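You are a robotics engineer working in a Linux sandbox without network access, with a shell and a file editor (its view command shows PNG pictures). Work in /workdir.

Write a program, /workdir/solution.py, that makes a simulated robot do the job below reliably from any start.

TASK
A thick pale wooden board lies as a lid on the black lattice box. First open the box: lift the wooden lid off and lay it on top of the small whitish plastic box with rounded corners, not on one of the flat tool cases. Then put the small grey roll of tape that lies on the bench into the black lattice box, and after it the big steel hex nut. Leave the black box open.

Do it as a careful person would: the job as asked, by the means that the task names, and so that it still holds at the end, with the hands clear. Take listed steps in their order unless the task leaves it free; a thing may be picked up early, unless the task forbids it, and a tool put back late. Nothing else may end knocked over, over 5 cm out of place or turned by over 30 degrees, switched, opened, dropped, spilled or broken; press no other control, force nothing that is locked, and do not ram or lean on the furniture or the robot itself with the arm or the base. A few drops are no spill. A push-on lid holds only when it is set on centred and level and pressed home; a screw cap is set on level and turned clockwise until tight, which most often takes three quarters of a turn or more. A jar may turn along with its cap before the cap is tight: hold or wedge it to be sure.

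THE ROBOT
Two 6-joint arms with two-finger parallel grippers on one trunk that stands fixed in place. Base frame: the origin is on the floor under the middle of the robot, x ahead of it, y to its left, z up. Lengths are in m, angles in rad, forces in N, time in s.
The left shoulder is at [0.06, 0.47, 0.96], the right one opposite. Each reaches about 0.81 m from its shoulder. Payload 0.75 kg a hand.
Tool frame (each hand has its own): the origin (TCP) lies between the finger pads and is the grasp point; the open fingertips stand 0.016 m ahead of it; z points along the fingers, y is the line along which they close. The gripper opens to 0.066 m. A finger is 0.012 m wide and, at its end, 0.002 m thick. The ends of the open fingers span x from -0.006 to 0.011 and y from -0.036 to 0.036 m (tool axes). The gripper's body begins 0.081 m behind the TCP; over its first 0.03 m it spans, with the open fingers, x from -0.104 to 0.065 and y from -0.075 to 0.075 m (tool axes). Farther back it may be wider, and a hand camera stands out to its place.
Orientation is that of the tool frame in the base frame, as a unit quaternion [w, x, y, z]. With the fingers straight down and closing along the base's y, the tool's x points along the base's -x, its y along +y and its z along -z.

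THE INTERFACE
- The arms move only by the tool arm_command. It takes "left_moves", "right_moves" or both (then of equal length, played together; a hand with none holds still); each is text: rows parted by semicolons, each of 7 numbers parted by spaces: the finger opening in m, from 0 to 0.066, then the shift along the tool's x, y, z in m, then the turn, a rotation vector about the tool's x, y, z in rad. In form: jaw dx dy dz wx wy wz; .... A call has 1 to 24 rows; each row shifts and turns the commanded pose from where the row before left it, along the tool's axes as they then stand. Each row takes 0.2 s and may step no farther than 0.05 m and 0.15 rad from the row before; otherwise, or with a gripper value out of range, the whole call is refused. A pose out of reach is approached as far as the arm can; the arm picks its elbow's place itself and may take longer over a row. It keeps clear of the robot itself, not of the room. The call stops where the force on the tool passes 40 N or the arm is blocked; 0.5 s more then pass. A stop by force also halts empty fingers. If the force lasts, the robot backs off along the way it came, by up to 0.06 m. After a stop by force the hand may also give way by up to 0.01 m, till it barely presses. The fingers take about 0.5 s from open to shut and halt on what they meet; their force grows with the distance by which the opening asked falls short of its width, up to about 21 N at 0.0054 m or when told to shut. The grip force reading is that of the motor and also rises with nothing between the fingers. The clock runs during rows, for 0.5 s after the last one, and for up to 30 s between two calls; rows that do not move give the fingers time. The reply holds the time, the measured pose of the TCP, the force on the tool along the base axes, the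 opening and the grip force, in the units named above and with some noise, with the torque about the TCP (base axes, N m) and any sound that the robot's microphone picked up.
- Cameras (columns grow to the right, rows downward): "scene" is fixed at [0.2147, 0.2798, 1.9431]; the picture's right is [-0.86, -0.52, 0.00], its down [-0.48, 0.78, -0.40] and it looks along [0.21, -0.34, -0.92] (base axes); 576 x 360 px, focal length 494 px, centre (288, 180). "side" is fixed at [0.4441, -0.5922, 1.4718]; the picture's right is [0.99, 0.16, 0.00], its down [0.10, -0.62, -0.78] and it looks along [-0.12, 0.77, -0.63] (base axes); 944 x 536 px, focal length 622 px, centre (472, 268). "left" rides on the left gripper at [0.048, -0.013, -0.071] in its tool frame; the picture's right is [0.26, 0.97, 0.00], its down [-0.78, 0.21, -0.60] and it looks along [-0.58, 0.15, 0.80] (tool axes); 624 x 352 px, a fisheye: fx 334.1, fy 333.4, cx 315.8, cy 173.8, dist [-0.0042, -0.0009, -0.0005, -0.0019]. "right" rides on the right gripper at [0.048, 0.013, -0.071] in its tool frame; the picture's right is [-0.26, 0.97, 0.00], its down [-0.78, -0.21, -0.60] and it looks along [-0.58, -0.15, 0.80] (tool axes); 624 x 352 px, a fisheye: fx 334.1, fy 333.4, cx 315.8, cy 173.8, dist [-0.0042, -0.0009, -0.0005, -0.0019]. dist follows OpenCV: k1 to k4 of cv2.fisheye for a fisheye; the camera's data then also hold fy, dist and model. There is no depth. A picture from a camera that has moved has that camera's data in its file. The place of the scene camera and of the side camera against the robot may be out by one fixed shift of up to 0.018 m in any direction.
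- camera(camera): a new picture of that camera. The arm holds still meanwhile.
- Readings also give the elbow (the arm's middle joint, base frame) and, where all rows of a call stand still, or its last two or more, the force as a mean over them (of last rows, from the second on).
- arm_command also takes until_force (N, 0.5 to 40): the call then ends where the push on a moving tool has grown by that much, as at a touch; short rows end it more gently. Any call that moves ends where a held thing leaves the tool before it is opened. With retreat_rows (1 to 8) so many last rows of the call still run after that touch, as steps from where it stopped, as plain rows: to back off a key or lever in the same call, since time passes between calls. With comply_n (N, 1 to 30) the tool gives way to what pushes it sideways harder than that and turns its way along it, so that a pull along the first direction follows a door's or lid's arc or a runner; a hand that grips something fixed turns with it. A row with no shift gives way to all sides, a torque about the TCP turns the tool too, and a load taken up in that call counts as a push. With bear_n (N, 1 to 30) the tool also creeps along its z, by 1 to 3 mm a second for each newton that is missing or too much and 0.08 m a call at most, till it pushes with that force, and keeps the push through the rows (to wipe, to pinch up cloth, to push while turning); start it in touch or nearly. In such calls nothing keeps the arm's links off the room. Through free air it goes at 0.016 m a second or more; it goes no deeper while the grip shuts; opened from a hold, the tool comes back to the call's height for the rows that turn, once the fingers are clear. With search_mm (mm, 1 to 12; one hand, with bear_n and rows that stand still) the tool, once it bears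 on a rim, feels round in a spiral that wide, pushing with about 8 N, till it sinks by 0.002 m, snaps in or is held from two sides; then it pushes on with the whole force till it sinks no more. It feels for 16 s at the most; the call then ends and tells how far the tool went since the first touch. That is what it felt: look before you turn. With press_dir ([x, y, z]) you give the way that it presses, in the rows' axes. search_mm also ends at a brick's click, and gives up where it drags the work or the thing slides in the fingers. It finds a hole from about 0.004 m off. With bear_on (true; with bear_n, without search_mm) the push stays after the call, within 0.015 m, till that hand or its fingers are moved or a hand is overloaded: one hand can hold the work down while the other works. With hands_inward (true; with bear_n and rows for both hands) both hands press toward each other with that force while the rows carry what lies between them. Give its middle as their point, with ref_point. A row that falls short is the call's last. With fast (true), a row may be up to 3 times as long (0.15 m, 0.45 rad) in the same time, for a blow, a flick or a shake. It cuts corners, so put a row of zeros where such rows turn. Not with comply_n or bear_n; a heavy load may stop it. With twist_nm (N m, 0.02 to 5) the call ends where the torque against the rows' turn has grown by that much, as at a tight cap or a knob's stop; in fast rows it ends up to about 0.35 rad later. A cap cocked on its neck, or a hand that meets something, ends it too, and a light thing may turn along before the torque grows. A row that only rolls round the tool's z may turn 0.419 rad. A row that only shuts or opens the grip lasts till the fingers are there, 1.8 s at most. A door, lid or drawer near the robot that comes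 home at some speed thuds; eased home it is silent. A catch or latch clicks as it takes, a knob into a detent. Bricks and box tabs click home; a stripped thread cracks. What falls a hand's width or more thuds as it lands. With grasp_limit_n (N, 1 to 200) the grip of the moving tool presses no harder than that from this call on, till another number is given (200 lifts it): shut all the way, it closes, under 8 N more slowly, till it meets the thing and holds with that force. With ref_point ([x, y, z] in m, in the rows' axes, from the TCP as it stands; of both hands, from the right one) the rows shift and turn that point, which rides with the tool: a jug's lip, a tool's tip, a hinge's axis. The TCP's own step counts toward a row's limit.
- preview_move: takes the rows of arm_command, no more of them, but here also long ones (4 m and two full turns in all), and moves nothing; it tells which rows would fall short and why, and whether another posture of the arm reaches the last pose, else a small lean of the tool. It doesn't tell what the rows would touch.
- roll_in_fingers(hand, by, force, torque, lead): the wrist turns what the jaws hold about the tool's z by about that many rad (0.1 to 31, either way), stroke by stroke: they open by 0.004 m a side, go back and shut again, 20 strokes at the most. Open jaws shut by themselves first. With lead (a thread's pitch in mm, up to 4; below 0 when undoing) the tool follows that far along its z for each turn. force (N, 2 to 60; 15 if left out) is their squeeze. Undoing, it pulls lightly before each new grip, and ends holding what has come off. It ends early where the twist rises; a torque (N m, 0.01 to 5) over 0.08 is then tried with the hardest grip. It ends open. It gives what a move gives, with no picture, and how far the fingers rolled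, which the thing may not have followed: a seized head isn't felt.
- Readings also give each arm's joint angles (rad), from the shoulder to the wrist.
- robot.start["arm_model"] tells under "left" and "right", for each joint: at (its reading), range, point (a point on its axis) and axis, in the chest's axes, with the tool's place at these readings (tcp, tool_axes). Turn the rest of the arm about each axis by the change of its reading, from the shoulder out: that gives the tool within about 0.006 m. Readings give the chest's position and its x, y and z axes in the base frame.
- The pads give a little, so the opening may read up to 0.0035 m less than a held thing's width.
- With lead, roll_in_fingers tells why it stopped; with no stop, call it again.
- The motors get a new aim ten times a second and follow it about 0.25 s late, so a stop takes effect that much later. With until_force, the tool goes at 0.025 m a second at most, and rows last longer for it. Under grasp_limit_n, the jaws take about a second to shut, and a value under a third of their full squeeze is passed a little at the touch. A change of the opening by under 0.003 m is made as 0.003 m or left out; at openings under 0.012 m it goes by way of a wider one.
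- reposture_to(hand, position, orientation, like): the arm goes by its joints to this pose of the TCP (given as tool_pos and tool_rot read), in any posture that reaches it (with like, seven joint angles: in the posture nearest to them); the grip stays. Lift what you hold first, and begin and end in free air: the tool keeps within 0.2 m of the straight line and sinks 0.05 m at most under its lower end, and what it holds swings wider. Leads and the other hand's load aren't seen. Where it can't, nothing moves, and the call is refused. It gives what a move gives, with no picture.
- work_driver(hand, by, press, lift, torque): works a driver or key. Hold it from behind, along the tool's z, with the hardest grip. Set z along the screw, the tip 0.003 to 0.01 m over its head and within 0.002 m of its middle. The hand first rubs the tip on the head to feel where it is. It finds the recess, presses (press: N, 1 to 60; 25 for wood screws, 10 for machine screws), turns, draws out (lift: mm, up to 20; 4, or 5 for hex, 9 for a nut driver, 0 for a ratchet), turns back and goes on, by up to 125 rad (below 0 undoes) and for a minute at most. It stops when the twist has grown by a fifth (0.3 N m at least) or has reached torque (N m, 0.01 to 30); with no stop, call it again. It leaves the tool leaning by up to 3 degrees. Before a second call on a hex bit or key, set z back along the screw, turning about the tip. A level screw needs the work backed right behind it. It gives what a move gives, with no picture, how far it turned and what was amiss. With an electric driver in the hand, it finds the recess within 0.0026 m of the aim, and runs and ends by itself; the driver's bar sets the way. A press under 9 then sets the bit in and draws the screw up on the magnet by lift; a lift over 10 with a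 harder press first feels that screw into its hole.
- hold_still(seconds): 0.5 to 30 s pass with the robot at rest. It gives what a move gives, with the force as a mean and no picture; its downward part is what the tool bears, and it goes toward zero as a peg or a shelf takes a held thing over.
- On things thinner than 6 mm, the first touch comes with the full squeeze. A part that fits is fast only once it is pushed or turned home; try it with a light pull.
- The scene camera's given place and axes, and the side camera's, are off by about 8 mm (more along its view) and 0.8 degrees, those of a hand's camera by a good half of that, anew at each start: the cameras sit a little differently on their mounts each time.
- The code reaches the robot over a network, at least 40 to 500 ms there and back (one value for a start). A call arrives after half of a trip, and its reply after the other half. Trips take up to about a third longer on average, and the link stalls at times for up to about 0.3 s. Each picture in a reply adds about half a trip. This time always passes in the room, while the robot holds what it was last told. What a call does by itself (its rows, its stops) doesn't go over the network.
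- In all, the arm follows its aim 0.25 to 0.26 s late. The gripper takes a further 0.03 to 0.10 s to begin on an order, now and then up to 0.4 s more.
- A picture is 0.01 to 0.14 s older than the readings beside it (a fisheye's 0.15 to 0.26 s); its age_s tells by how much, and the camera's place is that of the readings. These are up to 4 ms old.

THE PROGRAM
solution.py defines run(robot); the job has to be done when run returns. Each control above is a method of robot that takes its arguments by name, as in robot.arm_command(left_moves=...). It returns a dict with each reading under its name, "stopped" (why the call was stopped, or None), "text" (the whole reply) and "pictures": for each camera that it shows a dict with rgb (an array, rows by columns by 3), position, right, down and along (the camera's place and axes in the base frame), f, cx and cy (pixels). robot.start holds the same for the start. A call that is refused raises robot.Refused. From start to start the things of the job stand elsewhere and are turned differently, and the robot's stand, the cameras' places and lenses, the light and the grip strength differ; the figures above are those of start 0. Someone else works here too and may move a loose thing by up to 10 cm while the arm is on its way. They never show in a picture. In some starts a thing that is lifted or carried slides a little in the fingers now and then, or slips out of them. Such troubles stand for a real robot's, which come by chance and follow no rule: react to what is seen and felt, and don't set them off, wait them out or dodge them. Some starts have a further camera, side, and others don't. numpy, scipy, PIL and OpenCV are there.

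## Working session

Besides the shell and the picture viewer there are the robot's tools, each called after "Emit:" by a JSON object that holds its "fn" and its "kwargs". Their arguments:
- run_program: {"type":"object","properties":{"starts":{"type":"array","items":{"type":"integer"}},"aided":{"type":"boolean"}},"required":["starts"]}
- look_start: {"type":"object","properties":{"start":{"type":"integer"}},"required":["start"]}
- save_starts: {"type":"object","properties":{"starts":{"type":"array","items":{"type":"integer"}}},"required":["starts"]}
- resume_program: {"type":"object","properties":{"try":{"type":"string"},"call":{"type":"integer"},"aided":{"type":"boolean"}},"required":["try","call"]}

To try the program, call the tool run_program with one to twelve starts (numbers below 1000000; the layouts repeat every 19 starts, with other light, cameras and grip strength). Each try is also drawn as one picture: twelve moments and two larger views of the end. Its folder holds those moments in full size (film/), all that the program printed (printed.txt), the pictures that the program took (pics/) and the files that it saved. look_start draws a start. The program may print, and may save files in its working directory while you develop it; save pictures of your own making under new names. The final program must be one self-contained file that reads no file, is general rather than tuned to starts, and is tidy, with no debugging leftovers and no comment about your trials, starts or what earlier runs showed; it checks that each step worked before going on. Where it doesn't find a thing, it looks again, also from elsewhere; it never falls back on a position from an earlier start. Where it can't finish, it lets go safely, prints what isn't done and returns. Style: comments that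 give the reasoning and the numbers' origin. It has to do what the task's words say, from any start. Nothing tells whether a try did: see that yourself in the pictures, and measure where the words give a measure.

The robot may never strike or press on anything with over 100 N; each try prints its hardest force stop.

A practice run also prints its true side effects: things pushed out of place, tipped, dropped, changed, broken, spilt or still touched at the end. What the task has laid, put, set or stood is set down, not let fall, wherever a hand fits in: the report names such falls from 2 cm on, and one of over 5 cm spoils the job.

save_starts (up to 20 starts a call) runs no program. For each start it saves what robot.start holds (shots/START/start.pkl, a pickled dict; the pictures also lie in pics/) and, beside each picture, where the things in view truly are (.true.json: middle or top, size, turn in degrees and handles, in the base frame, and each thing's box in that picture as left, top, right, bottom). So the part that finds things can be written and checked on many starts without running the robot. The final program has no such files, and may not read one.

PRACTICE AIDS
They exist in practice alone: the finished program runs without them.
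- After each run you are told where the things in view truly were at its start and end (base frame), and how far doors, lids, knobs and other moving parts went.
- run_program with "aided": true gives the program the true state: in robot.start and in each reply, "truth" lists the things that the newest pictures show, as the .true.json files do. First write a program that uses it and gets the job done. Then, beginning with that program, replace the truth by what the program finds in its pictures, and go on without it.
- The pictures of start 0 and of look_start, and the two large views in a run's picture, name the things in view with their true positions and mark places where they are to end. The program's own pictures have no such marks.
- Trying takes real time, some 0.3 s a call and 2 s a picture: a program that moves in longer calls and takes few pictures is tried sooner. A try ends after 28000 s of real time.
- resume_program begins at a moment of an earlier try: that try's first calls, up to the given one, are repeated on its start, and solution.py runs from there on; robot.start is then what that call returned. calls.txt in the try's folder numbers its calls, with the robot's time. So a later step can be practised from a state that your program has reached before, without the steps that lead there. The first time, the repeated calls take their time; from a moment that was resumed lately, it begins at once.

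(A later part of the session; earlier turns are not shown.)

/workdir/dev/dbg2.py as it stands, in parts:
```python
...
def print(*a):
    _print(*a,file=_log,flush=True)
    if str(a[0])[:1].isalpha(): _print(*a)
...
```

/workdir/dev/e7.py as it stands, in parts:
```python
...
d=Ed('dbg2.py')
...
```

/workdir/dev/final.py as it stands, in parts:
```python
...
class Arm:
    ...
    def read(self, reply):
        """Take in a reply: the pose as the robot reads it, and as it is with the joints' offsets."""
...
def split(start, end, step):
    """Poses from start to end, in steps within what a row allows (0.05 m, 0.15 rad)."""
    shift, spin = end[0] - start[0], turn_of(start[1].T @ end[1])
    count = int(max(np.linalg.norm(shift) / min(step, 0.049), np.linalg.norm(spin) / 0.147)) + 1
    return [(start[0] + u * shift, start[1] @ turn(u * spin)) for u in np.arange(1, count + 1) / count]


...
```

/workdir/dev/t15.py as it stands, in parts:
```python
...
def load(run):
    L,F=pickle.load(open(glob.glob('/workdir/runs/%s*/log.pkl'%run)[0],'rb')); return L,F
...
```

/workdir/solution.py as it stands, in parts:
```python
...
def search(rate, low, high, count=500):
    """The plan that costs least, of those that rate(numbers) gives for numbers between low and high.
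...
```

```bash
cd /workdir; cp dev/final_038.py solution.py; ls -d runs/04*; ls runs/040*/pics | grep png | tail -3; python - <<'E'
import pickle,cv2,glob,numpy as np
L=pickle.load(open('/workdir/runs/039_start300/log.pkl','rb'))[0]
print('replay',L[30][2]['left_tool_pos'],L[30][2]['left_opening'])
a=cv2.imread('/workdir/runs/038_start300/pics/039_left.png'); b=cv2.imread(sorted(glob.glob('/workdir/runs/040*/pics/*left.png'))[-1]); c=L[32][2]['pictures']['left']['rgb'][...,::-1]
cv2.imwrite('/workdir/dev/m1.png',np.hstack([a,b,c]))
E
grep -h -A1 "left pinch_lid" runs/03[0-6]_*/log.txt | grep measure | python -c "
import sys,re,numpy as np
R=[]
for l in sys.stdin:
    m=re.search(r'\|n\|([\d.]+) (\[.*?\]|None).*score ([\d.]+) share ([\d.]+)',l); R.append((float(m[1]),float(m[3]),float(m[4]),m[2]))
print(len(R)); print([r for r in R if r[0]>1.5])"
```

```text
runs/040_start300
044_left.png
replay [0.4451, 0.1868, 0.9212] 0.041
174
[(2.6, 0.67, 0.45, '[-10   4]'), (3.0, 0.5, 0.7, '[ 1 -5]'), (2.1, 0.73, 0.67, '[ 0 -4]'), (1.6, 0.72, 0.51, '[ 3 -1]'), (1.6, 0.41, 0.63, '[1 1]'), (1.9, 0.64, 0.51, '[-9  3]'), (2.8, 0.66, 0.58, '[-6  0]'), (3.3, 0.6, 0.79, '[-6  1]'), (1.7, 0.5, 0.72, '[-7 -3]'), (3.6, 0.71, 0.41, '[ 9 -4]'), (3.2, 0.55, 0.61, '[-13  -2]'), (3.1, 0.6, 0.47, '[-13   4]'), (1.8, 0.58, 0.66, '[ 1 -3]'), (2.3, 0.64, 0.46, '[1 3]'), (2.3, 0.52, 0.64, '[ 0 -4]'), (2.8, 0.61, 0.46, '[-12   4]'), (1.6, 0.55, 0.66, '[ 2 -2]'), (2.7, 0.64, 0.59, '[-6  2]'), (2.5, 0.6, 0.49, '[ 5 -2]'), (2.0, 0.68, 0.55, '[-4  2]'), (2.6, 0.67, 0.48, '[ 5 -2]')]
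```

View /workdir/dev/m1.png

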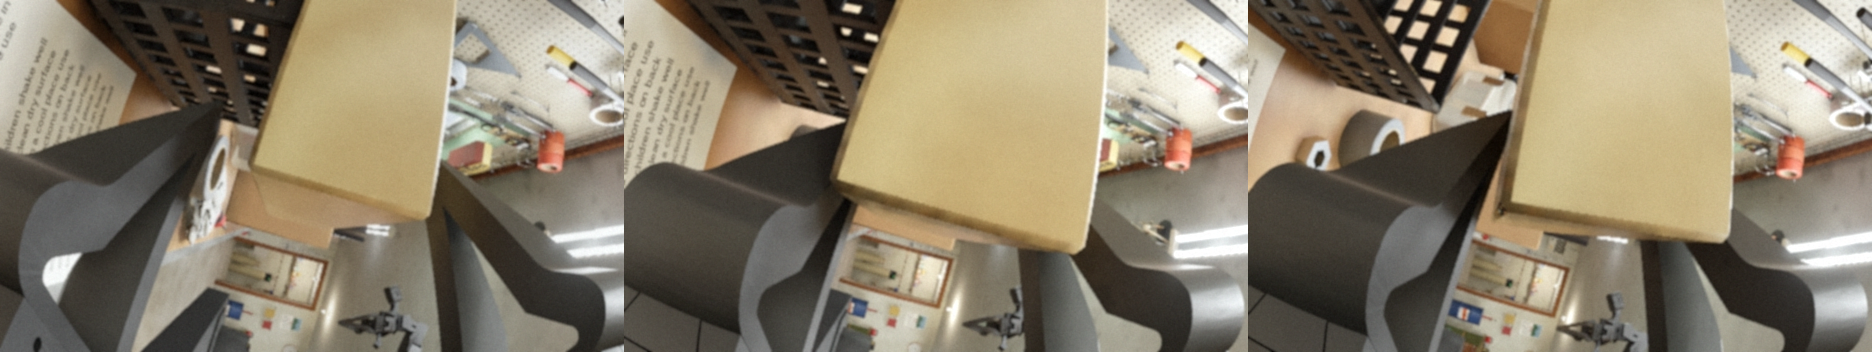

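```bash
cd /workdir/dev; cat > t34.py <<'E'
import glob,pickle,re,cv2,numpy as np
tiles=[]; allrel=[]
for d in sorted(glob.glob('/workdir/runs/03[0-9]_*')):
    try: L,F=pickle.load(open(d+'/log.pkl','rb')); T=open(d+'/log.txt').read().splitlines()
    except Exception: continue
    M=[(int(re.search(r'\[(\d+)\]',a)[1]),b) for a,b in zip(T,T[1:]) if 'left pinch_lid' in a]
    if len(M)<3: continue
    row=[]
    for k,(i,l) in enumerate(M[-3:]):
        m=re.search(r'\|n\|([\d.]+) \[(.*?)\].*step \[(.*?)\].*score ([\d.]+)',l)
        if not m: continue
        rel=np.r_[np.array(m[2].split(),float),0]-np.array(m[3].split(),float); row.append(rel)
        if k==2 and np.linalg.norm(rel[:2])>5:
            im=L[i][2]['pictures']['left']['rgb'][...,::-1].copy()
            for f in F:
                if f[0]==i:
                    for p,s in zip(f[3],f[4]): cv2.circle(im,tuple(np.clip(np.round(p),-1e5,1e5).astype(int)),2,(0,255,0) if s else (255,0,255),-1)
            im=im[:320,170:530].copy(); cv2.putText(im,'%s %s %s'%(d.split('/')[-1].replace('start',''),rel.astype(int),m[4]),(4,312),0,.55,(0,255,255),2); tiles.append(im)
    if len(row)==3: allrel.append(row)
A=np.array(allrel); print(len(A),len(tiles)); print('median |change| xy',np.median(np.linalg.norm(A[...,:2],axis=2),0),'90%',np.percentile(np.linalg.norm(A[...,:2],axis=2),90,0)); print('z',np.median(abs(A[...,2]),0),abs(A[...,2]).max(0))
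tiles=tiles[:15]; tiles+=[tiles[0]*0]*(-len(tiles)%5)
cv2.imwrite('m1.png',np.vstack([np.hstack(tiles[k:k+5]) for k in range(0,len(tiles),5)]))
E
python t34.py
```

```text
59 9
median |change| xy [7.         4.12310563 2.        ] 90% [13.30803481  8.03705412  7.62408791]
z [1. 3. 0.] [4. 6. 1.]
```

View /workdir/dev/m1.png

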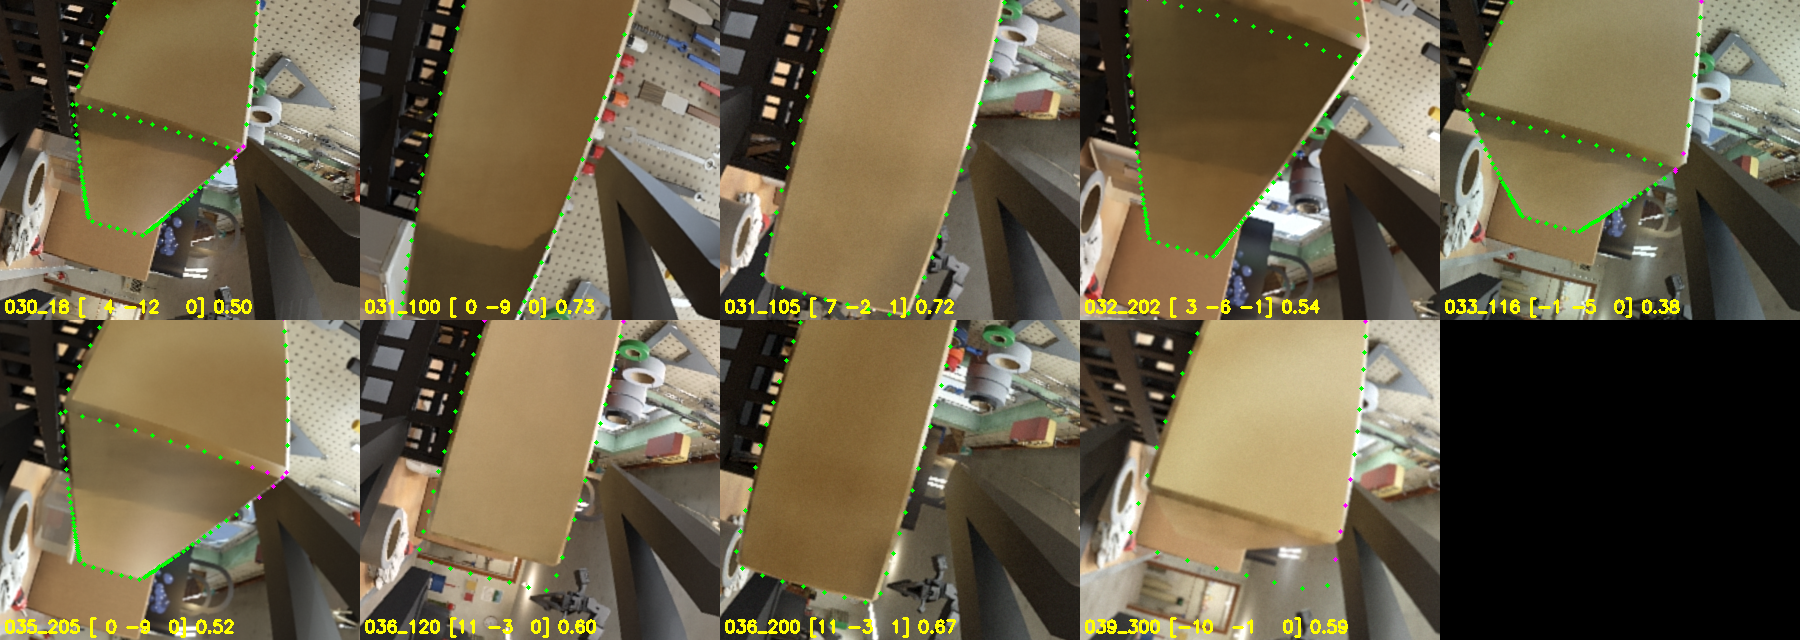

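```bash
cd /workdir; cmp solution.py dev/final_038.py && echo same; wc -l solution.py dev/p*.py; cat dev/mk.sh; grep -n "^def \|^class \|    def " solution.py
```

```text
same
  1486 solution.py
   291 dev/p1_arm.py
   253 dev/p1_old.py
   126 dev/p2_old.py
   135 dev/p2_see.py
   230 dev/p3_things.py
   219 dev/p4_old.py
   264 dev/p4_plan.py
   566 dev/p5_job.py
   478 dev/p5_old.py
   355 dev/p5_old2.py
  4403 total
#!/bin/sh
cd /workdir/dev; cat p1_arm.py p2_see.py p3_things.py p4_plan.py p5_job.py > final.py
if [ "$1" = final ]; then cp final.py ../solution.py; else cat final.py dbg2.py > ../solution.py; fi
python -m py_compile ../solution.py && wc -l final.py
25:def unit(azimuth):
29:def turn(vector):
33:def turn_of(matrix):
37:def tool_axes(azimuth, tilt, roll=0.0):
57:def forward(side, q):
67:def inverse(side, place, axes, bend=None):
90:def stretch(side, place, axes):
95:def posed(side, q, axes):
101:def leaned(side, place, axes):
109:class Arm:
121:    def __init__(self, robot, side):
128:    def read(self, reply):
138:    def take_over(self):
143:    def correct(self, change):
149:    def send(self, poses):
165:    def way(self, stations, step, swing):
180:    def move(self, *stations, step=0.04, swing=0.13, free=True):
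186:    def reposture(self, place, axes):
205:    def follow(self, angles, goal, step, free):
228:    def bend(self, change, axes, swing=0.04, free=True):
238:    def reach_out(self, place, axes):
261:    def lower(self, height, axes, free):
267:    def settle(self, within=0.0025, tries=3):
276:    def grip(self, jaw):
282:def eased(count):
287:def split(start, end, step):
296:class View:
299:    def __init__(self, picture):
308:    def pixels(self, points):
319:    def colours(self, pixels):
322:    def sees(self, pixels):
325:    def cover(self, corners):
334:def lookup(image, pixels, how=cv2.INTER_LINEAR):
339:def silhouette(corners, eye):
349:def along_edges(starts, ends, spacing):
359:def match_edges(view, edges, place, numbers, contrast):
415:def guesses(count):
420:def any_contrast(inside, outside):
425:def dark_inside(inside, outside):
435:def ring(radius, height, count=24):
440:def rectangle(half_x, half_y, height, rounding=0.0):
447:def block(half_x, half_y, half_z):
451:def loops(outlines, spacing):
456:def paler_inside(inside, outside):
462:def yellower_inside(inside, outside):
466:def greyer_inside(inside, outside):
470:def finger_inside(inside, outside):
475:def finger_corners(opening, sign):
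483:def finger_edges(opening):
494:class Kind:
497:    def __init__(self, name, body, face, contrast, period, hole=None, outlined=None):
505:    def edges(self, eye):
509:class Beside(Kind):
512:    def edges(self, eye):
541:def candidates(view, kind, height, low, high, count):
578:class Thing:
581:    def __init__(self, kind, place, axes, score=0.0, share=0.0):
586:    def corners(self):
589:    def local(self, point):
592:    def is_at(self, other, within=0.02):
595:    def moved(self, shift, rotation=np.eye(3)):
600:def fit(view, guess, shift, rise, yaw, tilt, pivot=None):
604:    def place(numbers):
612:def at_height(view, thing, height):
618:def face_colours(view, thing, scale):
625:def unlikeness(view, thing):
644:def locate(view, kind, height, low, high, expected=None):
661:def surface(low, high, spacing=0.012):
678:def finger(opening, sign, count=13):
685:def fingers(opening):
689:def room(points, boxes):
698:def short(value, wanted):
703:def solids(*things):
707:def walls(box):
713:def beyond(axes, *places):
719:def search(rate, low, high, count=500):
739:def plan_push(lid, along):
748:    def touching(tilt, lean, aside, dip):
760:    def rate(tilt, lean, aside, dip):
779:def pinch_axes(azimuth, droop):
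784:def heading(axes):
792:def leverage(place, axes):
798:def plan_pinch(lid, box, others, laying):
808:    def rate(azimuth, droop, lever, slant):
828:def plan_laying(hold, stand, box, smalls):
842:    def rate(azimuth, droop, x, y):
860:def room_by_tape(points, roll):
866:def plan_grip(thing, boxes, cluttered):
879:    def rate(azimuth, side, tilt, lean, share):
902:def plan_setting(hold, gripped, opening, box, boxes):
910:    def rate(x, y, spin, tip_x, tip_y):
947:def around(thing, distance):
952:def bearing(place):
957:class Trouble(Exception):
961:class Hand(Arm):
964:    def __init__(self, robot, side):
975:    def view(self, reply):
988:    def finger_shift(self, view):
994:        def place(numbers):
1002:    def look(self):
1005:    def to(self, place, axes, step=0.02, within=0.003):
1009:    def close_in(self, place, axes):
1017:    def loaded(self):
1020:    def holds(self, kind):
1023:    def measure(self, view, thing, shift, sure, kind=None):
1035:        def moved(numbers):
1038:        def place(numbers):
1052:    def hide_in(self, view):
1060:    def rise(self, height=1.06, step=0.03):
1064:    def park(self):
1073:    def let_go(self):
1083:    def hold_on(self, lid):
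1089:class Job:
1092:    def __init__(self, robot):
1105:    def scene(self):
1110:    def overview(self):
1116:    def spot(self, view, kind, hiding=(), expected=None, area=AREA):
1134:    def find(self, view, kind, *hints):
1149:    def open_box(self):
1173:    def is_laid(self, view, lid):
1181:    def look_at_lid(self, lid, unsure):
1189:    def align_scene(self, lid):
1197:    def slide_lid(self, lid, box, along):
1207:        def pose(travel):
1231:    def carry_lid(self, lid, box, stand):
1265:    def watch_lid(self, hold, error, stand):
1282:    def lay_lid(self, height, axes, unloaded):
1306:    def pinch_lid(self, lid, place, axes, step):
1337:    def stow(self, kind):
1355:    def look_into(self, box, kind):
1376:    def pick(self, overview, thing):
1381:        def cluttered(points):
1421:    def set_in(self, box, hold, gripped, opening):
1445:    def check_box(self, box, hold):
1458:    def finish(self):
1464:    def give_up(self):
1473:def run(robot):
```

```bash
cd /workdir; sed -n 925,1486p solution.py
```

```text
# Poses (TCP, axes) out of the scene camera's way, and poses from which a hand overlooks the bench.
PARK = {"left": (np.array([0.24, 0.56, 1.14]), tool_axes(0.46, 0)),
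        "right": (np.array([0.2, -0.52, 1.14]), tool_axes(-0.35, 0))}
LOOKOUT = {"left": (np.array([0.24, 0.2, 1.12]), tool_axes(-0.75, 0)),
           "right": (np.array([0.24, -0.25, 1.14]), tool_axes(0.7, 0))}
AREA = (0.2, -0.38), (0.72, 0.38)       # the part of the bench that the hands can work on
# Height of each thing's middle; both boxes are 0.09 m high, so the lid's is the same on either.
HEIGHT = {board: BENCH + 0.11, basket: BENCH + 0.045, white: BENCH + 0.045, tape: BENCH + 0.0175, nut: BENCH + 0.0065}
# Least score of a true find. A clean outline scores 0.6 to 0.85, chance edges in the clutter under 0.5.
SURE = {board: 0.6, basket: 0.5, white: 0.52, tape: 0.5, nut: 0.45}
CLOSE = 0.42    # the same from close by, where bench, floor and lattice score 0.3 or so
# Openings of a good grip: the lid's thickness, the tape's wall and the nut's width, give or take 0.006 m.
WIDTH = {board: (0.034, 0.046), tape: (0.004, 0.016), nut: (0.02, 0.033)}
# The lid is slid this far along the box: 0.048 m of it then overhang, and its middle is 0.022 m inside.
SLIDE = 0.078
CORNER_HOLD = Thing(board, PAD + [0, 0, 0.058], pinch_axes(np.pi / 4, 0).T)     # the lid as it is mostly gripped
# The lid halts so far short of its place on the white box, and so far above it, for the cameras to check both.
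STATIONS = [(0.15, 0.09), (0.06, 0.075), (0.015, 0.06), (0, 0.04)]
LEVEL = 0.04    # droop of the fingers while they carry the lid, which keeps it about level
TRAVEL = 1.01   # height of the TCP from which fingers and load clear the lid, whose top is at 0.94


def around(thing, distance):
    """Two corners of the bench's part that lies within a distance of the thing."""
    return thing.place[:2] - distance, thing.place[:2] + distance


def bearing(place):
    """Azimuth of a place from the left shoulder."""
    return np.arctan2(*(place - SHOULDER["left"])[1::-1])


class Trouble(Exception):
    """A step that could not be done."""


class Hand(Arm):
    """An arm with the camera on its gripper."""

    def __init__(self, robot, side):
        super().__init__(robot, side)
        self.mount, self.firsts = None, []      # the camera's place in tool axes, and the pictures that tell it
        self.view(robot.start)
        # The offsets turn the hand by 2 to 6 degrees, yet leave its TCP within some millimetres
        # while it points down at the bench. That gives their covariance before any is measured.
        self.measured_at = inverse(side, SHOULDER[side] * [1, 0.4, 1] + [0.35, 0, 0], tool_axes(0, 0))[0]
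        slopes = np.array([forward(side, self.measured_at + change)[0] - forward(side, self.measured_at)[0]
                           for change in 0.001 * np.eye(6)]) / 0.001
        self.doubt = np.linalg.inv(np.diag(np.radians([2, 1.2, 1.5, 3.5, 2.5, 2.5])**-2) + slopes @ slopes.T / 0.004**2)

    def view(self, reply):
        """The hand's picture with the fingers marked in it. Wide open, they show where the camera sits."""
        view = View(reply["pictures"][self.side])
        given = (view.eye - self.reading[0]) @ self.reading[1]
        view.eye, view.axes = self.place + self.axes @ given, view.axes @ self.reading[1] @ self.axes.T
        if len(self.firsts) < 2 and (self.mount is None or self.opening > OPEN - 0.002):
            self.firsts.append(view.lab)
            self.mount = given - self.finger_shift(view)
        view.eye = self.place + self.axes @ self.mount
        for sign in (1, -1):
            view.cover(self.place + finger_corners(self.opening, sign) @ self.axes.T)
        return view

    def finger_shift(self, view):
        """How far the fingers seem off their place in tool axes: about 0.004 m, and twice that along the view."""
        both, steps = copy.copy(view), view.axes * [[0.004], [0.004], [0.008]]
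        # The fingers stay put from picture to picture, so they stand out in the brighter of the two.
        both.lab = np.max(self.firsts, axis=0)

        def place(numbers):
            # The camera is also turned on its mount, by less than 0.8 degrees.
            return self.place + numbers[:3] @ steps, turn(0.014 * numbers[3:]) @ self.axes

        matches = [match_edges(both, lambda _: finger_edges(self.opening), place, guess, finger_inside)
                   for guess in guesses(6)]
        return max(matches, key=lambda match: match[2])[0][:3] @ steps @ self.axes

    def look(self):
        return self.view(self.robot.camera(camera=self.side))

    def to(self, place, axes, step=0.02, within=0.003):
        """Come to rest at a pose in free air; False if the arm was stopped."""
        return self.move((place, axes), step=step) and self.settle(within)

    def close_in(self, place, axes):
        """The last centimetres to a grip; False if a finger is held up, which must not be taken for sag."""
        sag = self.sag
        if self.move((place, axes), step=0.009) and np.linalg.norm(self.place - place) < 0.008:
            return self.settle(0.003, 2)
        self.sag = sag
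        return False

    def loaded(self):
        return self.jaw == 0 and self.opening > 0.003

    def holds(self, kind):
        return self.loaded() and WIDTH[kind][0] < self.opening < WIDTH[kind][1]

    def measure(self, view, thing, shift, sure, kind=None):
        """A large thing, known to within shift m, as the hand's picture has it; None if it is not there.

        The thing stands level at a known height, so the same fit tells how the hand is truly turned
        and how high it is. That refines the joints' offsets, as in a Kalman filter.
        """
        kind = kind or thing.kind
        # The joints' play turns over between postures, by about a degree.
        play = 0.003 + 0.014 * min(np.abs(self.q - self.measured_at).max(), 1)
        root = np.linalg.cholesky(self.doubt + play**2 * np.eye(6))
        believed = forward(self.side, self.q)

        def moved(numbers):
            return Thing(thing.kind, thing.place + numbers[6:9] * [shift, shift, 0.001], thing.yaw + 0.015 * numbers[9])

        def place(numbers):
            true, there = forward(self.side, self.q + root @ numbers[:6]), moved(numbers)
            back = believed[1] @ true[1].T
            return believed[0] + back @ (there.place - true[0]), back @ there.axes

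        matches = [match_edges(view, kind.edges, place, guess, kind.contrast) for guess in guesses(10)]
        numbers, covariance, score, share = max(matches, key=lambda m: (m[2] - 0.3) * m[3] - 0.002 * m[0] @ m[0])
        if score < sure or share < 0.15:
            self.doubt = self.doubt + 0.02**2 * np.eye(6)
            return None
        self.doubt, self.measured_at = root @ covariance[:6, :6] @ root.T, self.q
        self.correct(root @ numbers[:6])
        return moved(numbers)

    def hide_in(self, view):
        """Mark what the arm hides in another camera's picture. Its links are about 0.07 m thick."""
        joints = (SHOULDER[self.side], self.reply[self.side + "_elbow"], self.place - HAND * self.axes[:, 2])
        for start, end in zip(joints, joints[1:]):
            view.cover(np.r_[start + block(0.035, 0.035, 0.035), end + block(0.035, 0.035, 0.035)])
        for part in (GRIPPER, fingers(self.opening)):
            view.cover(self.place + part @ self.axes.T)

    def rise(self, height=1.06, step=0.03):
        if self.goal[0][2] < height:
            self.move(leaned(self.side, np.r_[self.goal[0][:2], height], self.goal[1]), step=step)

    def park(self):
        """Go out of the scene camera's way, keeping hold of any load."""
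        for _ in range(3):
            if np.linalg.norm(self.place - PARK[self.side][0]) < 0.04:
                break
            self.rise(1.1)
            self.jaw = 0 if self.loaded() else OPEN
            self.move(PARK[self.side])

    def let_go(self):
        """Lower whatever is in the fingers till something takes it over, open, and draw back."""
        if self.loaded():
            self.take_over()
            while (self.goal[0][2] > BENCH and self.place[2] < self.goal[0][2] + 0.012
                   and self.move((self.goal[0] - 0.02 * UP, self.goal[1]), step=0.008, free=False)):
                pass
            self.grip(min(self.opening + 0.024, OPEN))
            self.move((self.place - 0.07 * self.axes[:, 2], self.axes), step=0.01)

    def hold_on(self, lid):
        """The lid's pose in the axes of this hand, with both of them taken as level and equally high."""
        flat = Thing(board, (lid.place - self.place) * [1, 1, 0], lid.yaw)
        return flat.moved(0, pinch_axes(heading(self.axes), 0).T)


class Job:
    """The steps of the job, and what is known of the things."""

    def __init__(self, robot):
        self.robot = robot
        self.left, self.right = Hand(robot, "left"), Hand(robot, "right")
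        self.scene_error = np.zeros(3)      # how far off the scene camera places things, as a hand sees them
        self.known = {}                     # where each thing was last seen
        self.refuted = []                   # finds that a hand came to and did not see
        self.stowed = {}                    # what lies in the black box
        self.give = 0.004                   # how far the fingers give way, unread, as they push the lid
        self.deeper = {tape: 0, nut: 0}     # how much deeper to reach, after fingers that shut on nothing
        self.doubted = None                 # where the black box stood when a hand failed to see it

    # ------------------------------------------------------------ finding things

    def scene(self):
        view = View(self.robot.camera(camera="scene")["pictures"]["scene"])
        view.eye = view.eye - self.scene_error
        return view

    def overview(self):
        """The scene camera's picture with both arms out of its way."""
        self.left.park()
        self.right.park()
        return self.scene()

    def spot(self, view, kind, hiding=(), expected=None, area=AREA):
        """The thing if this picture shows it, outside the known things that may hide a part of it."""
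        clear = view.clear.copy()
        for other in hiding:
            if other in self.known:
                view.cover(self.known[other].corners())
        found = [at_height(view, thing, HEIGHT[kind]) for thing in locate(view, kind, HEIGHT[kind], *area, expected)]
        for thing in found:
            thing.score -= unlikeness(view, thing) + 0.15 * sum(thing.is_at(other) for other in self.refuted)
            # A small thing that the lid now half hides is believed where it was seen before.
            thing.score += 0.12 * (kind in (tape, nut) and kind in self.known and thing.is_at(self.known[kind]))
        view.clear = clear
        best = max(found, key=lambda thing: thing.score)
        if best.score < SURE[kind]:
            return None
        self.known[kind] = best
        return best

    def find(self, view, kind, *hints):
        """The thing from this picture, or else from the hands' lookouts and a new overview."""
        thing = self.spot(view, kind, *hints)
        for hand in (self.right, self.left):
            if thing is None:
                hand.move(LOOKOUT[hand.side])
                thing = self.spot(hand.look(), kind, *hints)
                hand.park()
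        thing = thing or self.spot(self.overview(), kind, *hints)
        if thing is None:
            raise Trouble("the %s is not to be seen" % kind.name)
        return thing

    # ------------------------------------------------------------ the lid

    def open_box(self):
        """Lay the lid on the white box. Each round takes a new overview and does what that shows to be next."""
        for _ in range(12):
            view = self.overview()
            lid = self.find(view, board)
            if self.is_laid(view, lid):
                return
            # The lid hides most of the box, and lies across it.
            box = self.find(view, basket, [board], self.known.get(basket)
                            or Thing(basket, lid.place - 0.065 * UP, lid.yaw + np.pi / 2), around(lid, 0.11))
            if np.any(np.abs(box.local(lid.place))[:2] > basket.half[:2]):
                raise Trouble("the lid lies neither on the black box nor on the white one")
            for kind in (tape, nut):
                self.spot(view, kind, [board, basket])
            # The lid is slid toward the left shoulder.
            along = box.axes[:, 0] * np.sign(box.axes[:, 0] @ (SHOULDER["left"] - box.place))
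            if not self.scene_error.any():
                self.align_scene(lid)
            elif (lid.place - box.place) @ along < SLIDE - 0.006:
                self.slide_lid(lid, box, along)
            else:
                self.carry_lid(lid, box, self.find(view, white, [board, basket]))
        raise Trouble("the lid did not come to lie on the white box")

    def is_laid(self, view, lid):
        """Whether the lid lies where the white box stood, and looks as large as it would up there."""
        if white not in self.known or np.any(np.abs(self.known[white].local(lid.place)[:2]) > white.half[:2]):
            return False
        laid, fallen = (fit(view, at_height(view, lid, height), 0.005, 0.008, 0.05, 0.01).score
                        for height in (HEIGHT[board], BENCH + board.half[2]))
        return laid > max(fallen, 0.6)

    def look_at_lid(self, lid, unsure):
        """The lid, known to within so many m, as the left hand sees it from above; None if it is not there."""
        hand = self.left
        azimuth = bearing(lid.place)
        if hand.move(leaned("left", lid.place + 0.15 * UP - 0.1 * unit(azimuth), tool_axes(azimuth, 0.09))):
            return hand.measure(hand.look(), lid, unsure, 0.55)
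        return None

    def align_scene(self, lid):
        """Learn how far off the scene camera is, from where the hand sees the lid, if nobody moved that."""
        seen = self.look_at_lid(lid, 0.014)
        again = seen and self.spot(self.overview(), board)
        if again and again.is_at(lid, 0.004):
            self.scene_error = (lid.place - seen.place) * [1, 1, 0]
            self.known = {kind: thing.moved(-self.scene_error) for kind, thing in self.known.items()}

    def slide_lid(self, lid, box, along):
        """The lid is too wide to grip from above, so it is slid out till a finger fits under its end."""
        hand, seen = self.left, self.look_at_lid(lid, 0.004)
        if seen is None:
            return
        way = plan_push(Thing(board, seen.place, box.yaw + np.pi / 2), along)
        if way is None:
            raise Trouble("the lid's rear edge is out of reach")
        travels = np.array([travel for travel, _, _ in way])

        def pose(travel):
            return way[np.abs(travels - travel).argmin()][1:]

        place, axes = pose(-0.011)
        if hand.move((place - 0.06 * axes[:, 2], axes), step=0.03) and hand.to(place, axes, 0.015, 0.004):
            hand.sense[2], done = 0, -0.011
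            missing = (box.place - lid.place) @ along + SLIDE
            # The soft arm trails its command. Its readings tell where the fingers have got to,
            # less what they give way unseen; the next overview has the last word.
            goal, step = seen.place @ along - board.half[1] + missing + self.give, missing - done
            for _ in range(3):
                poses = [pose(done + u * step) for u in eased(int(step / 0.005) + 2)]
                done += step
                pushed = hand.follow([inverse("left", *p)[0] for p in poses], poses[-1], 0.01, False)
                tips = hand.place + np.r_[finger(OPEN, 1, 61), finger(OPEN, -1, 61)] @ hand.axes.T
                tips = tips[tips[:, 2] < seen.place[2] + board.half[2]]
                step = min(goal - (tips @ along).max(), 0.012) if pushed and len(tips) else 0
                if step < 0.002:
                    break
            # Should this push prove too short, the fingers give way more than was thought.
            self.give = min(self.give + 0.006 * pushed, 0.016)
            place, axes = hand.goal[0] - 0.015 * along, hand.goal[1]
        hand.move((place, axes), leaned("left", place + 0.05 * UP, axes), step=0.012, free=False)

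    def carry_lid(self, lid, box, stand):
        """Take the lid by its overhang and lay it on the white box. The next overview tells if it lies there."""
        hand = self.left
        smalls = [self.known.get(tape), self.known.get(nut)]
        laying = plan_laying(CORNER_HOLD, stand, box, smalls)
        plan = laying and plan_pinch(lid, box, [stand, *smalls], heading(laying[1]))
        if plan is None:
            raise Trouble("the lid's overhang or the white box is out of reach")
        hold = self.pinch_lid(lid, *plan)
        if hold is None:
            return
        unloaded = hand.sag.copy()
        # The finger rail hangs 0.075 m below the TCP and swings over the black box, whose rim is 0.02 m
        # below the lid's middle; the loaded arm trails by up to 0.02 m.
        hand.move((hand.goal[0] + 0.095 * UP, pinch_axes(heading(hand.goal[1]), LEVEL)), step=0.012)
        hand.settle(0.008, 1)
        stations, planned, error = STATIONS, None, np.zeros(3)
        for _ in range(12):
            if not hand.holds(board):
                print("The lid has left the fingers.")
                return hand.let_go()
            error, stand = self.watch_lid(hold, error, stand)
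            if planned is None or np.linalg.norm(stand.place - planned.place) > 0.006:
                laying, planned = plan_laying(hold, stand, box, smalls), stand
                if laying is None:
                    raise Trouble("the white box is out of reach")
            place, axes = laying[0] + error, laying[1]
            if not stations and np.linalg.norm((place - hand.place)[:2]) < 0.006:
                return self.lay_lid(place[2], axes, unloaded)
            (back, over), *stations = stations or STATIONS[-1:]
            outward = unit(inverse("left", place, axes)[0][0])
            hand.reach_out(place + over * UP - back * outward, pinch_axes(heading(axes), LEVEL))
        raise Trouble("the lid could not be brought over the white box")

    def watch_lid(self, hold, error, stand):
        """How far the carried lid is off the place that the arm reads for it, and where the white box is.

        The scene camera sees both the lid and the white box, so its own error drops out.
        Once the lid hides the white box, that is taken to be where it was last seen.
        """
        hand = self.left
        carried = hold.moved(hand.place, hand.axes)
        view = self.scene()
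        hand.hide_in(view)
        # The lid may sag in the fingers by up to 10 degrees.
        seen = fit(view, carried.moved(-error), 0.008, 0.002, 0.05, 0.06, hand.place - error)
        if seen.score > 0.55:
            error = (carried.place - seen.place) * [1, 1, 0]
        view.cover((seen if seen.score > 0.55 else carried.moved(-error)).corners())
        return error, self.spot(view, white, [basket], stand, around(stand, 0.12)) or stand

    def lay_lid(self, height, axes, unloaded):
        """Let the lid down and hand its weight over before the fingers open, or the arm would spring up."""
        hand = self.left
        hand.lower(height, axes, free=False)
        hand.sag = unloaded
        hand.move(hand.goal, step=0.01, free=False)
        # That has pressed the lid down; with the shoulder set to rise, the opened hand stays where it is.
        hand.sense[1:3] = -1, 0
        hand.move(hand.goal, step=0.01, free=False)
        hand.grip(0.05)
        hand.grip(OPEN)
        # The fingers have 0.013 m of room on either side of the lid. A hard grip may have held the lid
        # aslant, with the hand propped up by its far end; then the lower finger would drag it along.
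        for _ in range(4):
            if hand.place[2] > height + 0.007:
                hand.lower((hand.place[2] + height) / 2, axes, free=True)
                hand.sense[1:3] = -1, 0
        # The shoulder's friction makes the hand sink as it draws back, which would tip the lid,
        # so what it sinks is made good step by step.
        place, raised = np.r_[hand.goal[0][:2], height + 0.002], 0
        for back in (0.002, 0.007, 0.014, 0.03, 0.075):
            hand.move((place - back * axes[:, 2] + raised * UP, axes), step=0.012, free=False)
            raised += short(hand.place[2], place[2] - back * axes[2, 2])

    def pinch_lid(self, lid, place, axes, step):
        """Grip the lid's overhang. Returns the lid's pose in tool axes, or None.

        The open fingers have only 0.013 m of room over and under the lid, so the hand's camera
        leads them in: from above, from beside the lid, and once more when they are round it.
        """
        hand, seen = self.left, lid
        # The camera looks sideways of the fingers; for the first picture it is turned toward the lid.
        facing = min((pinch_axes(heading(axes) + aside, 0.28) for aside in (0.4, 0.3, 0.2, 0.1, 0)),
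                     key=lambda tried: beyond(tried, place - step + 0.06 * UP, place - step + 0.11 * UP))
        if not hand.move((place - step + 0.11 * UP, facing)):
            return None
        for offset, turned, unsure in ((0.06 * UP - step, facing, 0.007), (-step, axes, 0.004),
                                       (-0.25 * step, axes, 0.003)):
            if not hand.to(place + seen.place - lid.place + offset, turned, 0.012):
                break
            seen = hand.measure(hand.look(), seen, unsure, 0.36, board_side)
            if seen is None:
                break
        else:
            if hand.close_in(place + seen.place - lid.place, axes):
                hold = hand.hold_on(seen)
                hand.grip(0)
                if hand.holds(board):
                    return hold
                hand.grip(OPEN)
        hand.move((np.r_[(place - step)[:2], hand.goal[0][2]], axes), step=0.01, free=False)
        return None

    # ------------------------------------------------------------ the tape and the nut

    def stow(self, kind):
        """Put the tape or the nut into the black box. Each round begins with a new overview."""
        hand, grip = self.left, None
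        for _ in range(8):
            view = self.overview()
            box = self.find(view, basket, [board], self.known[basket], around(self.known[basket], 0.15))
            if not hand.holds(kind):
                hand.let_go()
                if kind is tape:
                    self.spot(view, nut, [board, basket])
                thing = self.spot(view, kind, [board, basket])
                if thing is None and self.look_into(box, kind):
                    return
                grip = self.pick(view, thing or self.find(self.overview(), kind, [board, basket]))
            if grip and self.set_in(box, *grip) and self.look_into(box, kind):
                return
        raise Trouble("the %s did not come to lie in the black box" % kind.name)

    def look_into(self, box, kind):
        """Whether the left hand, from above either end of the black box, sees the thing on its floor."""
        hand = self.left
        azimuth = bearing(box.place)
        hand.rise(TRAVEL)
        hand.jaw = OPEN
        for end in (0, 0.05, -0.05):
            # The camera looks outward, about 0.07 m past the fingertips at this height.
            place = box.place + end * box.axes[:, 0] - 0.07 * unit(azimuth) + 0.15 * UP
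            hand.move(leaned("left", place, tool_axes(azimuth, 0)))
            view = hand.look()
            for other in self.stowed.values():
                view.cover(other.corners())
            for thing in locate(view, kind, HEIGHT[kind] + FLOOR, *around(box, 0.1)):
                if (thing.score - unlikeness(view, thing) > CLOSE
                        and np.all(np.abs(box.local(thing.place)[:2]) < basket.half[:2])):
                    self.stowed[kind] = at_height(view, thing, HEIGHT[kind] + FLOOR)
                    self.known.pop(kind, None)
                    return True
        return False

    def pick(self, overview, thing):
        """Grip and lift the thing; gives its pose in the hand, the hand's axes and opening, or None."""
        hand, kind = self.left, thing.kind
        others = [other for other in self.known.values() if other.kind is not kind]

        def cluttered(points):
            # The bench's wood is yellow-red; rags, tools and paper are greyer.
            return np.mean(overview.colours(overview.pixels(points))[:, 2] < 0.6 * wood)

        wood = np.percentile(face_colours(overview, thing, 2.0)[:, 2], 75)
        plan = plan_grip(thing, solids(*others), cluttered)
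        if plan is None:
            raise Trouble("the %s is out of reach" % kind.name)
        place, axes, opening = plan
        high = place - 0.1 * axes[:, 2]
        if not hand.move(leaned("left", np.r_[high[:2], TRAVEL + 0.02], axes)):
            return None
        # Two pictures on the way in, from 0.1 and 0.04 m off, correct the aim and tell if the thing has gone.
        error = np.zeros(3)
        for back, within in ((0.1, 0.03), (0.04, 0.012)):
            if not hand.to(*leaned("left", place + error - back * axes[:, 2], axes)):
                return None
            middle = thing.place + error
            seen = locate(hand.look(), kind, middle[2], middle[:2] - within, middle[:2] + within)[0]
            if seen.score < CLOSE:
                self.refuted.append(thing)
                hand.move(leaned("left", high + error, axes), step=0.02)
                return None
            error = seen.place - thing.place
            if back == 0.1 and kind is nut:
                thing = Thing(kind, thing.place, seen.yaw)
                place, axes, opening = plan_grip(thing, solids(*others), cluttered) or plan
            hand.jaw = opening
        error = error + self.deeper[kind] * axes[:, 2]
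        # Tips that are held up round the nut stand on the bench; eased off, they can still grip it.
        if (hand.close_in(place + error, axes)
                or kind is nut and hand.move((hand.place + 0.002 * UP, axes), step=0.01, free=False)):
            hand.grip(0)
        hold = thing.moved(-place).moved(np.zeros(3), axes.T)
        if not hand.holds(kind):
            self.deeper[kind] = min(self.deeper[kind] + 0.003 * (hand.opening < 0.003), 0.009)
            hand.grip(opening)
        hand.move(leaned("left", place + error - 0.1 * axes[:, 2], axes), step=0.015)
        return (hold, axes, opening) if hand.holds(kind) else None

    def set_in(self, box, hold, gripped, opening):
        """Stand the held thing in the black box; False if the hand did not get that far."""
        hand, kind = self.left, hold.kind
        plan = plan_setting(hold, gripped, opening, box, solids(self.known[board], *self.stowed.values()))
        if plan is None:
            raise Trouble("the black box is out of reach")
        place, axes = plan
        hand.rise(TRAVEL, 0.02)
        if not (hand.holds(kind) and hand.move(leaned("left", np.r_[place[:2], TRAVEL], axes), step=0.025)
                and hand.to(*leaned("left", place + 0.11 * UP, axes))):
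            return False
        seen = self.check_box(box, hold)
        # The load and the arm may hide too much of the box. Then two overviews that agree will do instead.
        if seen is None and not (self.doubted and self.doubted.is_at(box, 0.005)):
            self.doubted = box
            return False
        place = place + (seen or box).place - box.place
        if not (hand.close_in(*leaned("left", place + 0.025 * UP, axes)) and hand.holds(kind)
                and hand.move((place + 0.001 * UP, axes), step=0.008, free=False)):
            return False
        hand.grip(opening)
        hand.move(leaned("left", place + 0.06 * UP, axes), step=0.015)
        return True

    def check_box(self, box, hold):
        """The black box as the loaded hand above it sees it; None if either camera misses it there."""
        hand, view = self.left, self.scene()
        hand.hide_in(view)
        again = self.spot(view, basket, [board], box, around(box, 0.12))
        if again and not again.is_at(box, 0.01):
            return None
        view = hand.look()
        view.cover(hold.moved(hand.place, hand.axes).corners())
        # From here the lattice's holes are up to 30 pixels wide; left in, a row of them can pass for the rim.
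        view.lab = cv2.morphologyEx(view.lab, cv2.MORPH_OPEN, cv2.getStructuringElement(cv2.MORPH_ELLIPSE, (35, 35)))
        return hand.measure(view, box, 0.006, CLOSE)

    def finish(self):
        """Draw the hands clear and take a last look at the lid."""
        view = self.overview()
        if not self.is_laid(view, self.find(view, board)):
            raise Trouble("the lid no longer lies on the white box")

    def give_up(self):
        """Set down whatever is held and draw the hands clear."""
        for way_out in (self.left.let_go, self.left.park, self.right.park):
            try:
                way_out()
            except self.robot.Refused as refusal:
                print("The robot refused:", refusal)


def run(robot):
    job = Job(robot)
    steps = [("lay the lid on the white box", job.open_box),
             ("put the tape into the black box", lambda: job.stow(tape)),
             ("put the nut into the black box", lambda: job.stow(nut)),
             ("see that the lid has stayed on the white box", job.finish)]
    try:
        while steps:
            steps[0][1]()
            steps.pop(0)
        print("Done: the lid lies on the white box, the tape and the nut in the black box.")
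    except (Trouble, robot.Refused) as trouble:
        print("Gave up, as %s. Not done: %s." % (trouble, "; ".join(name for name, _ in steps)))
        job.give_up()
```

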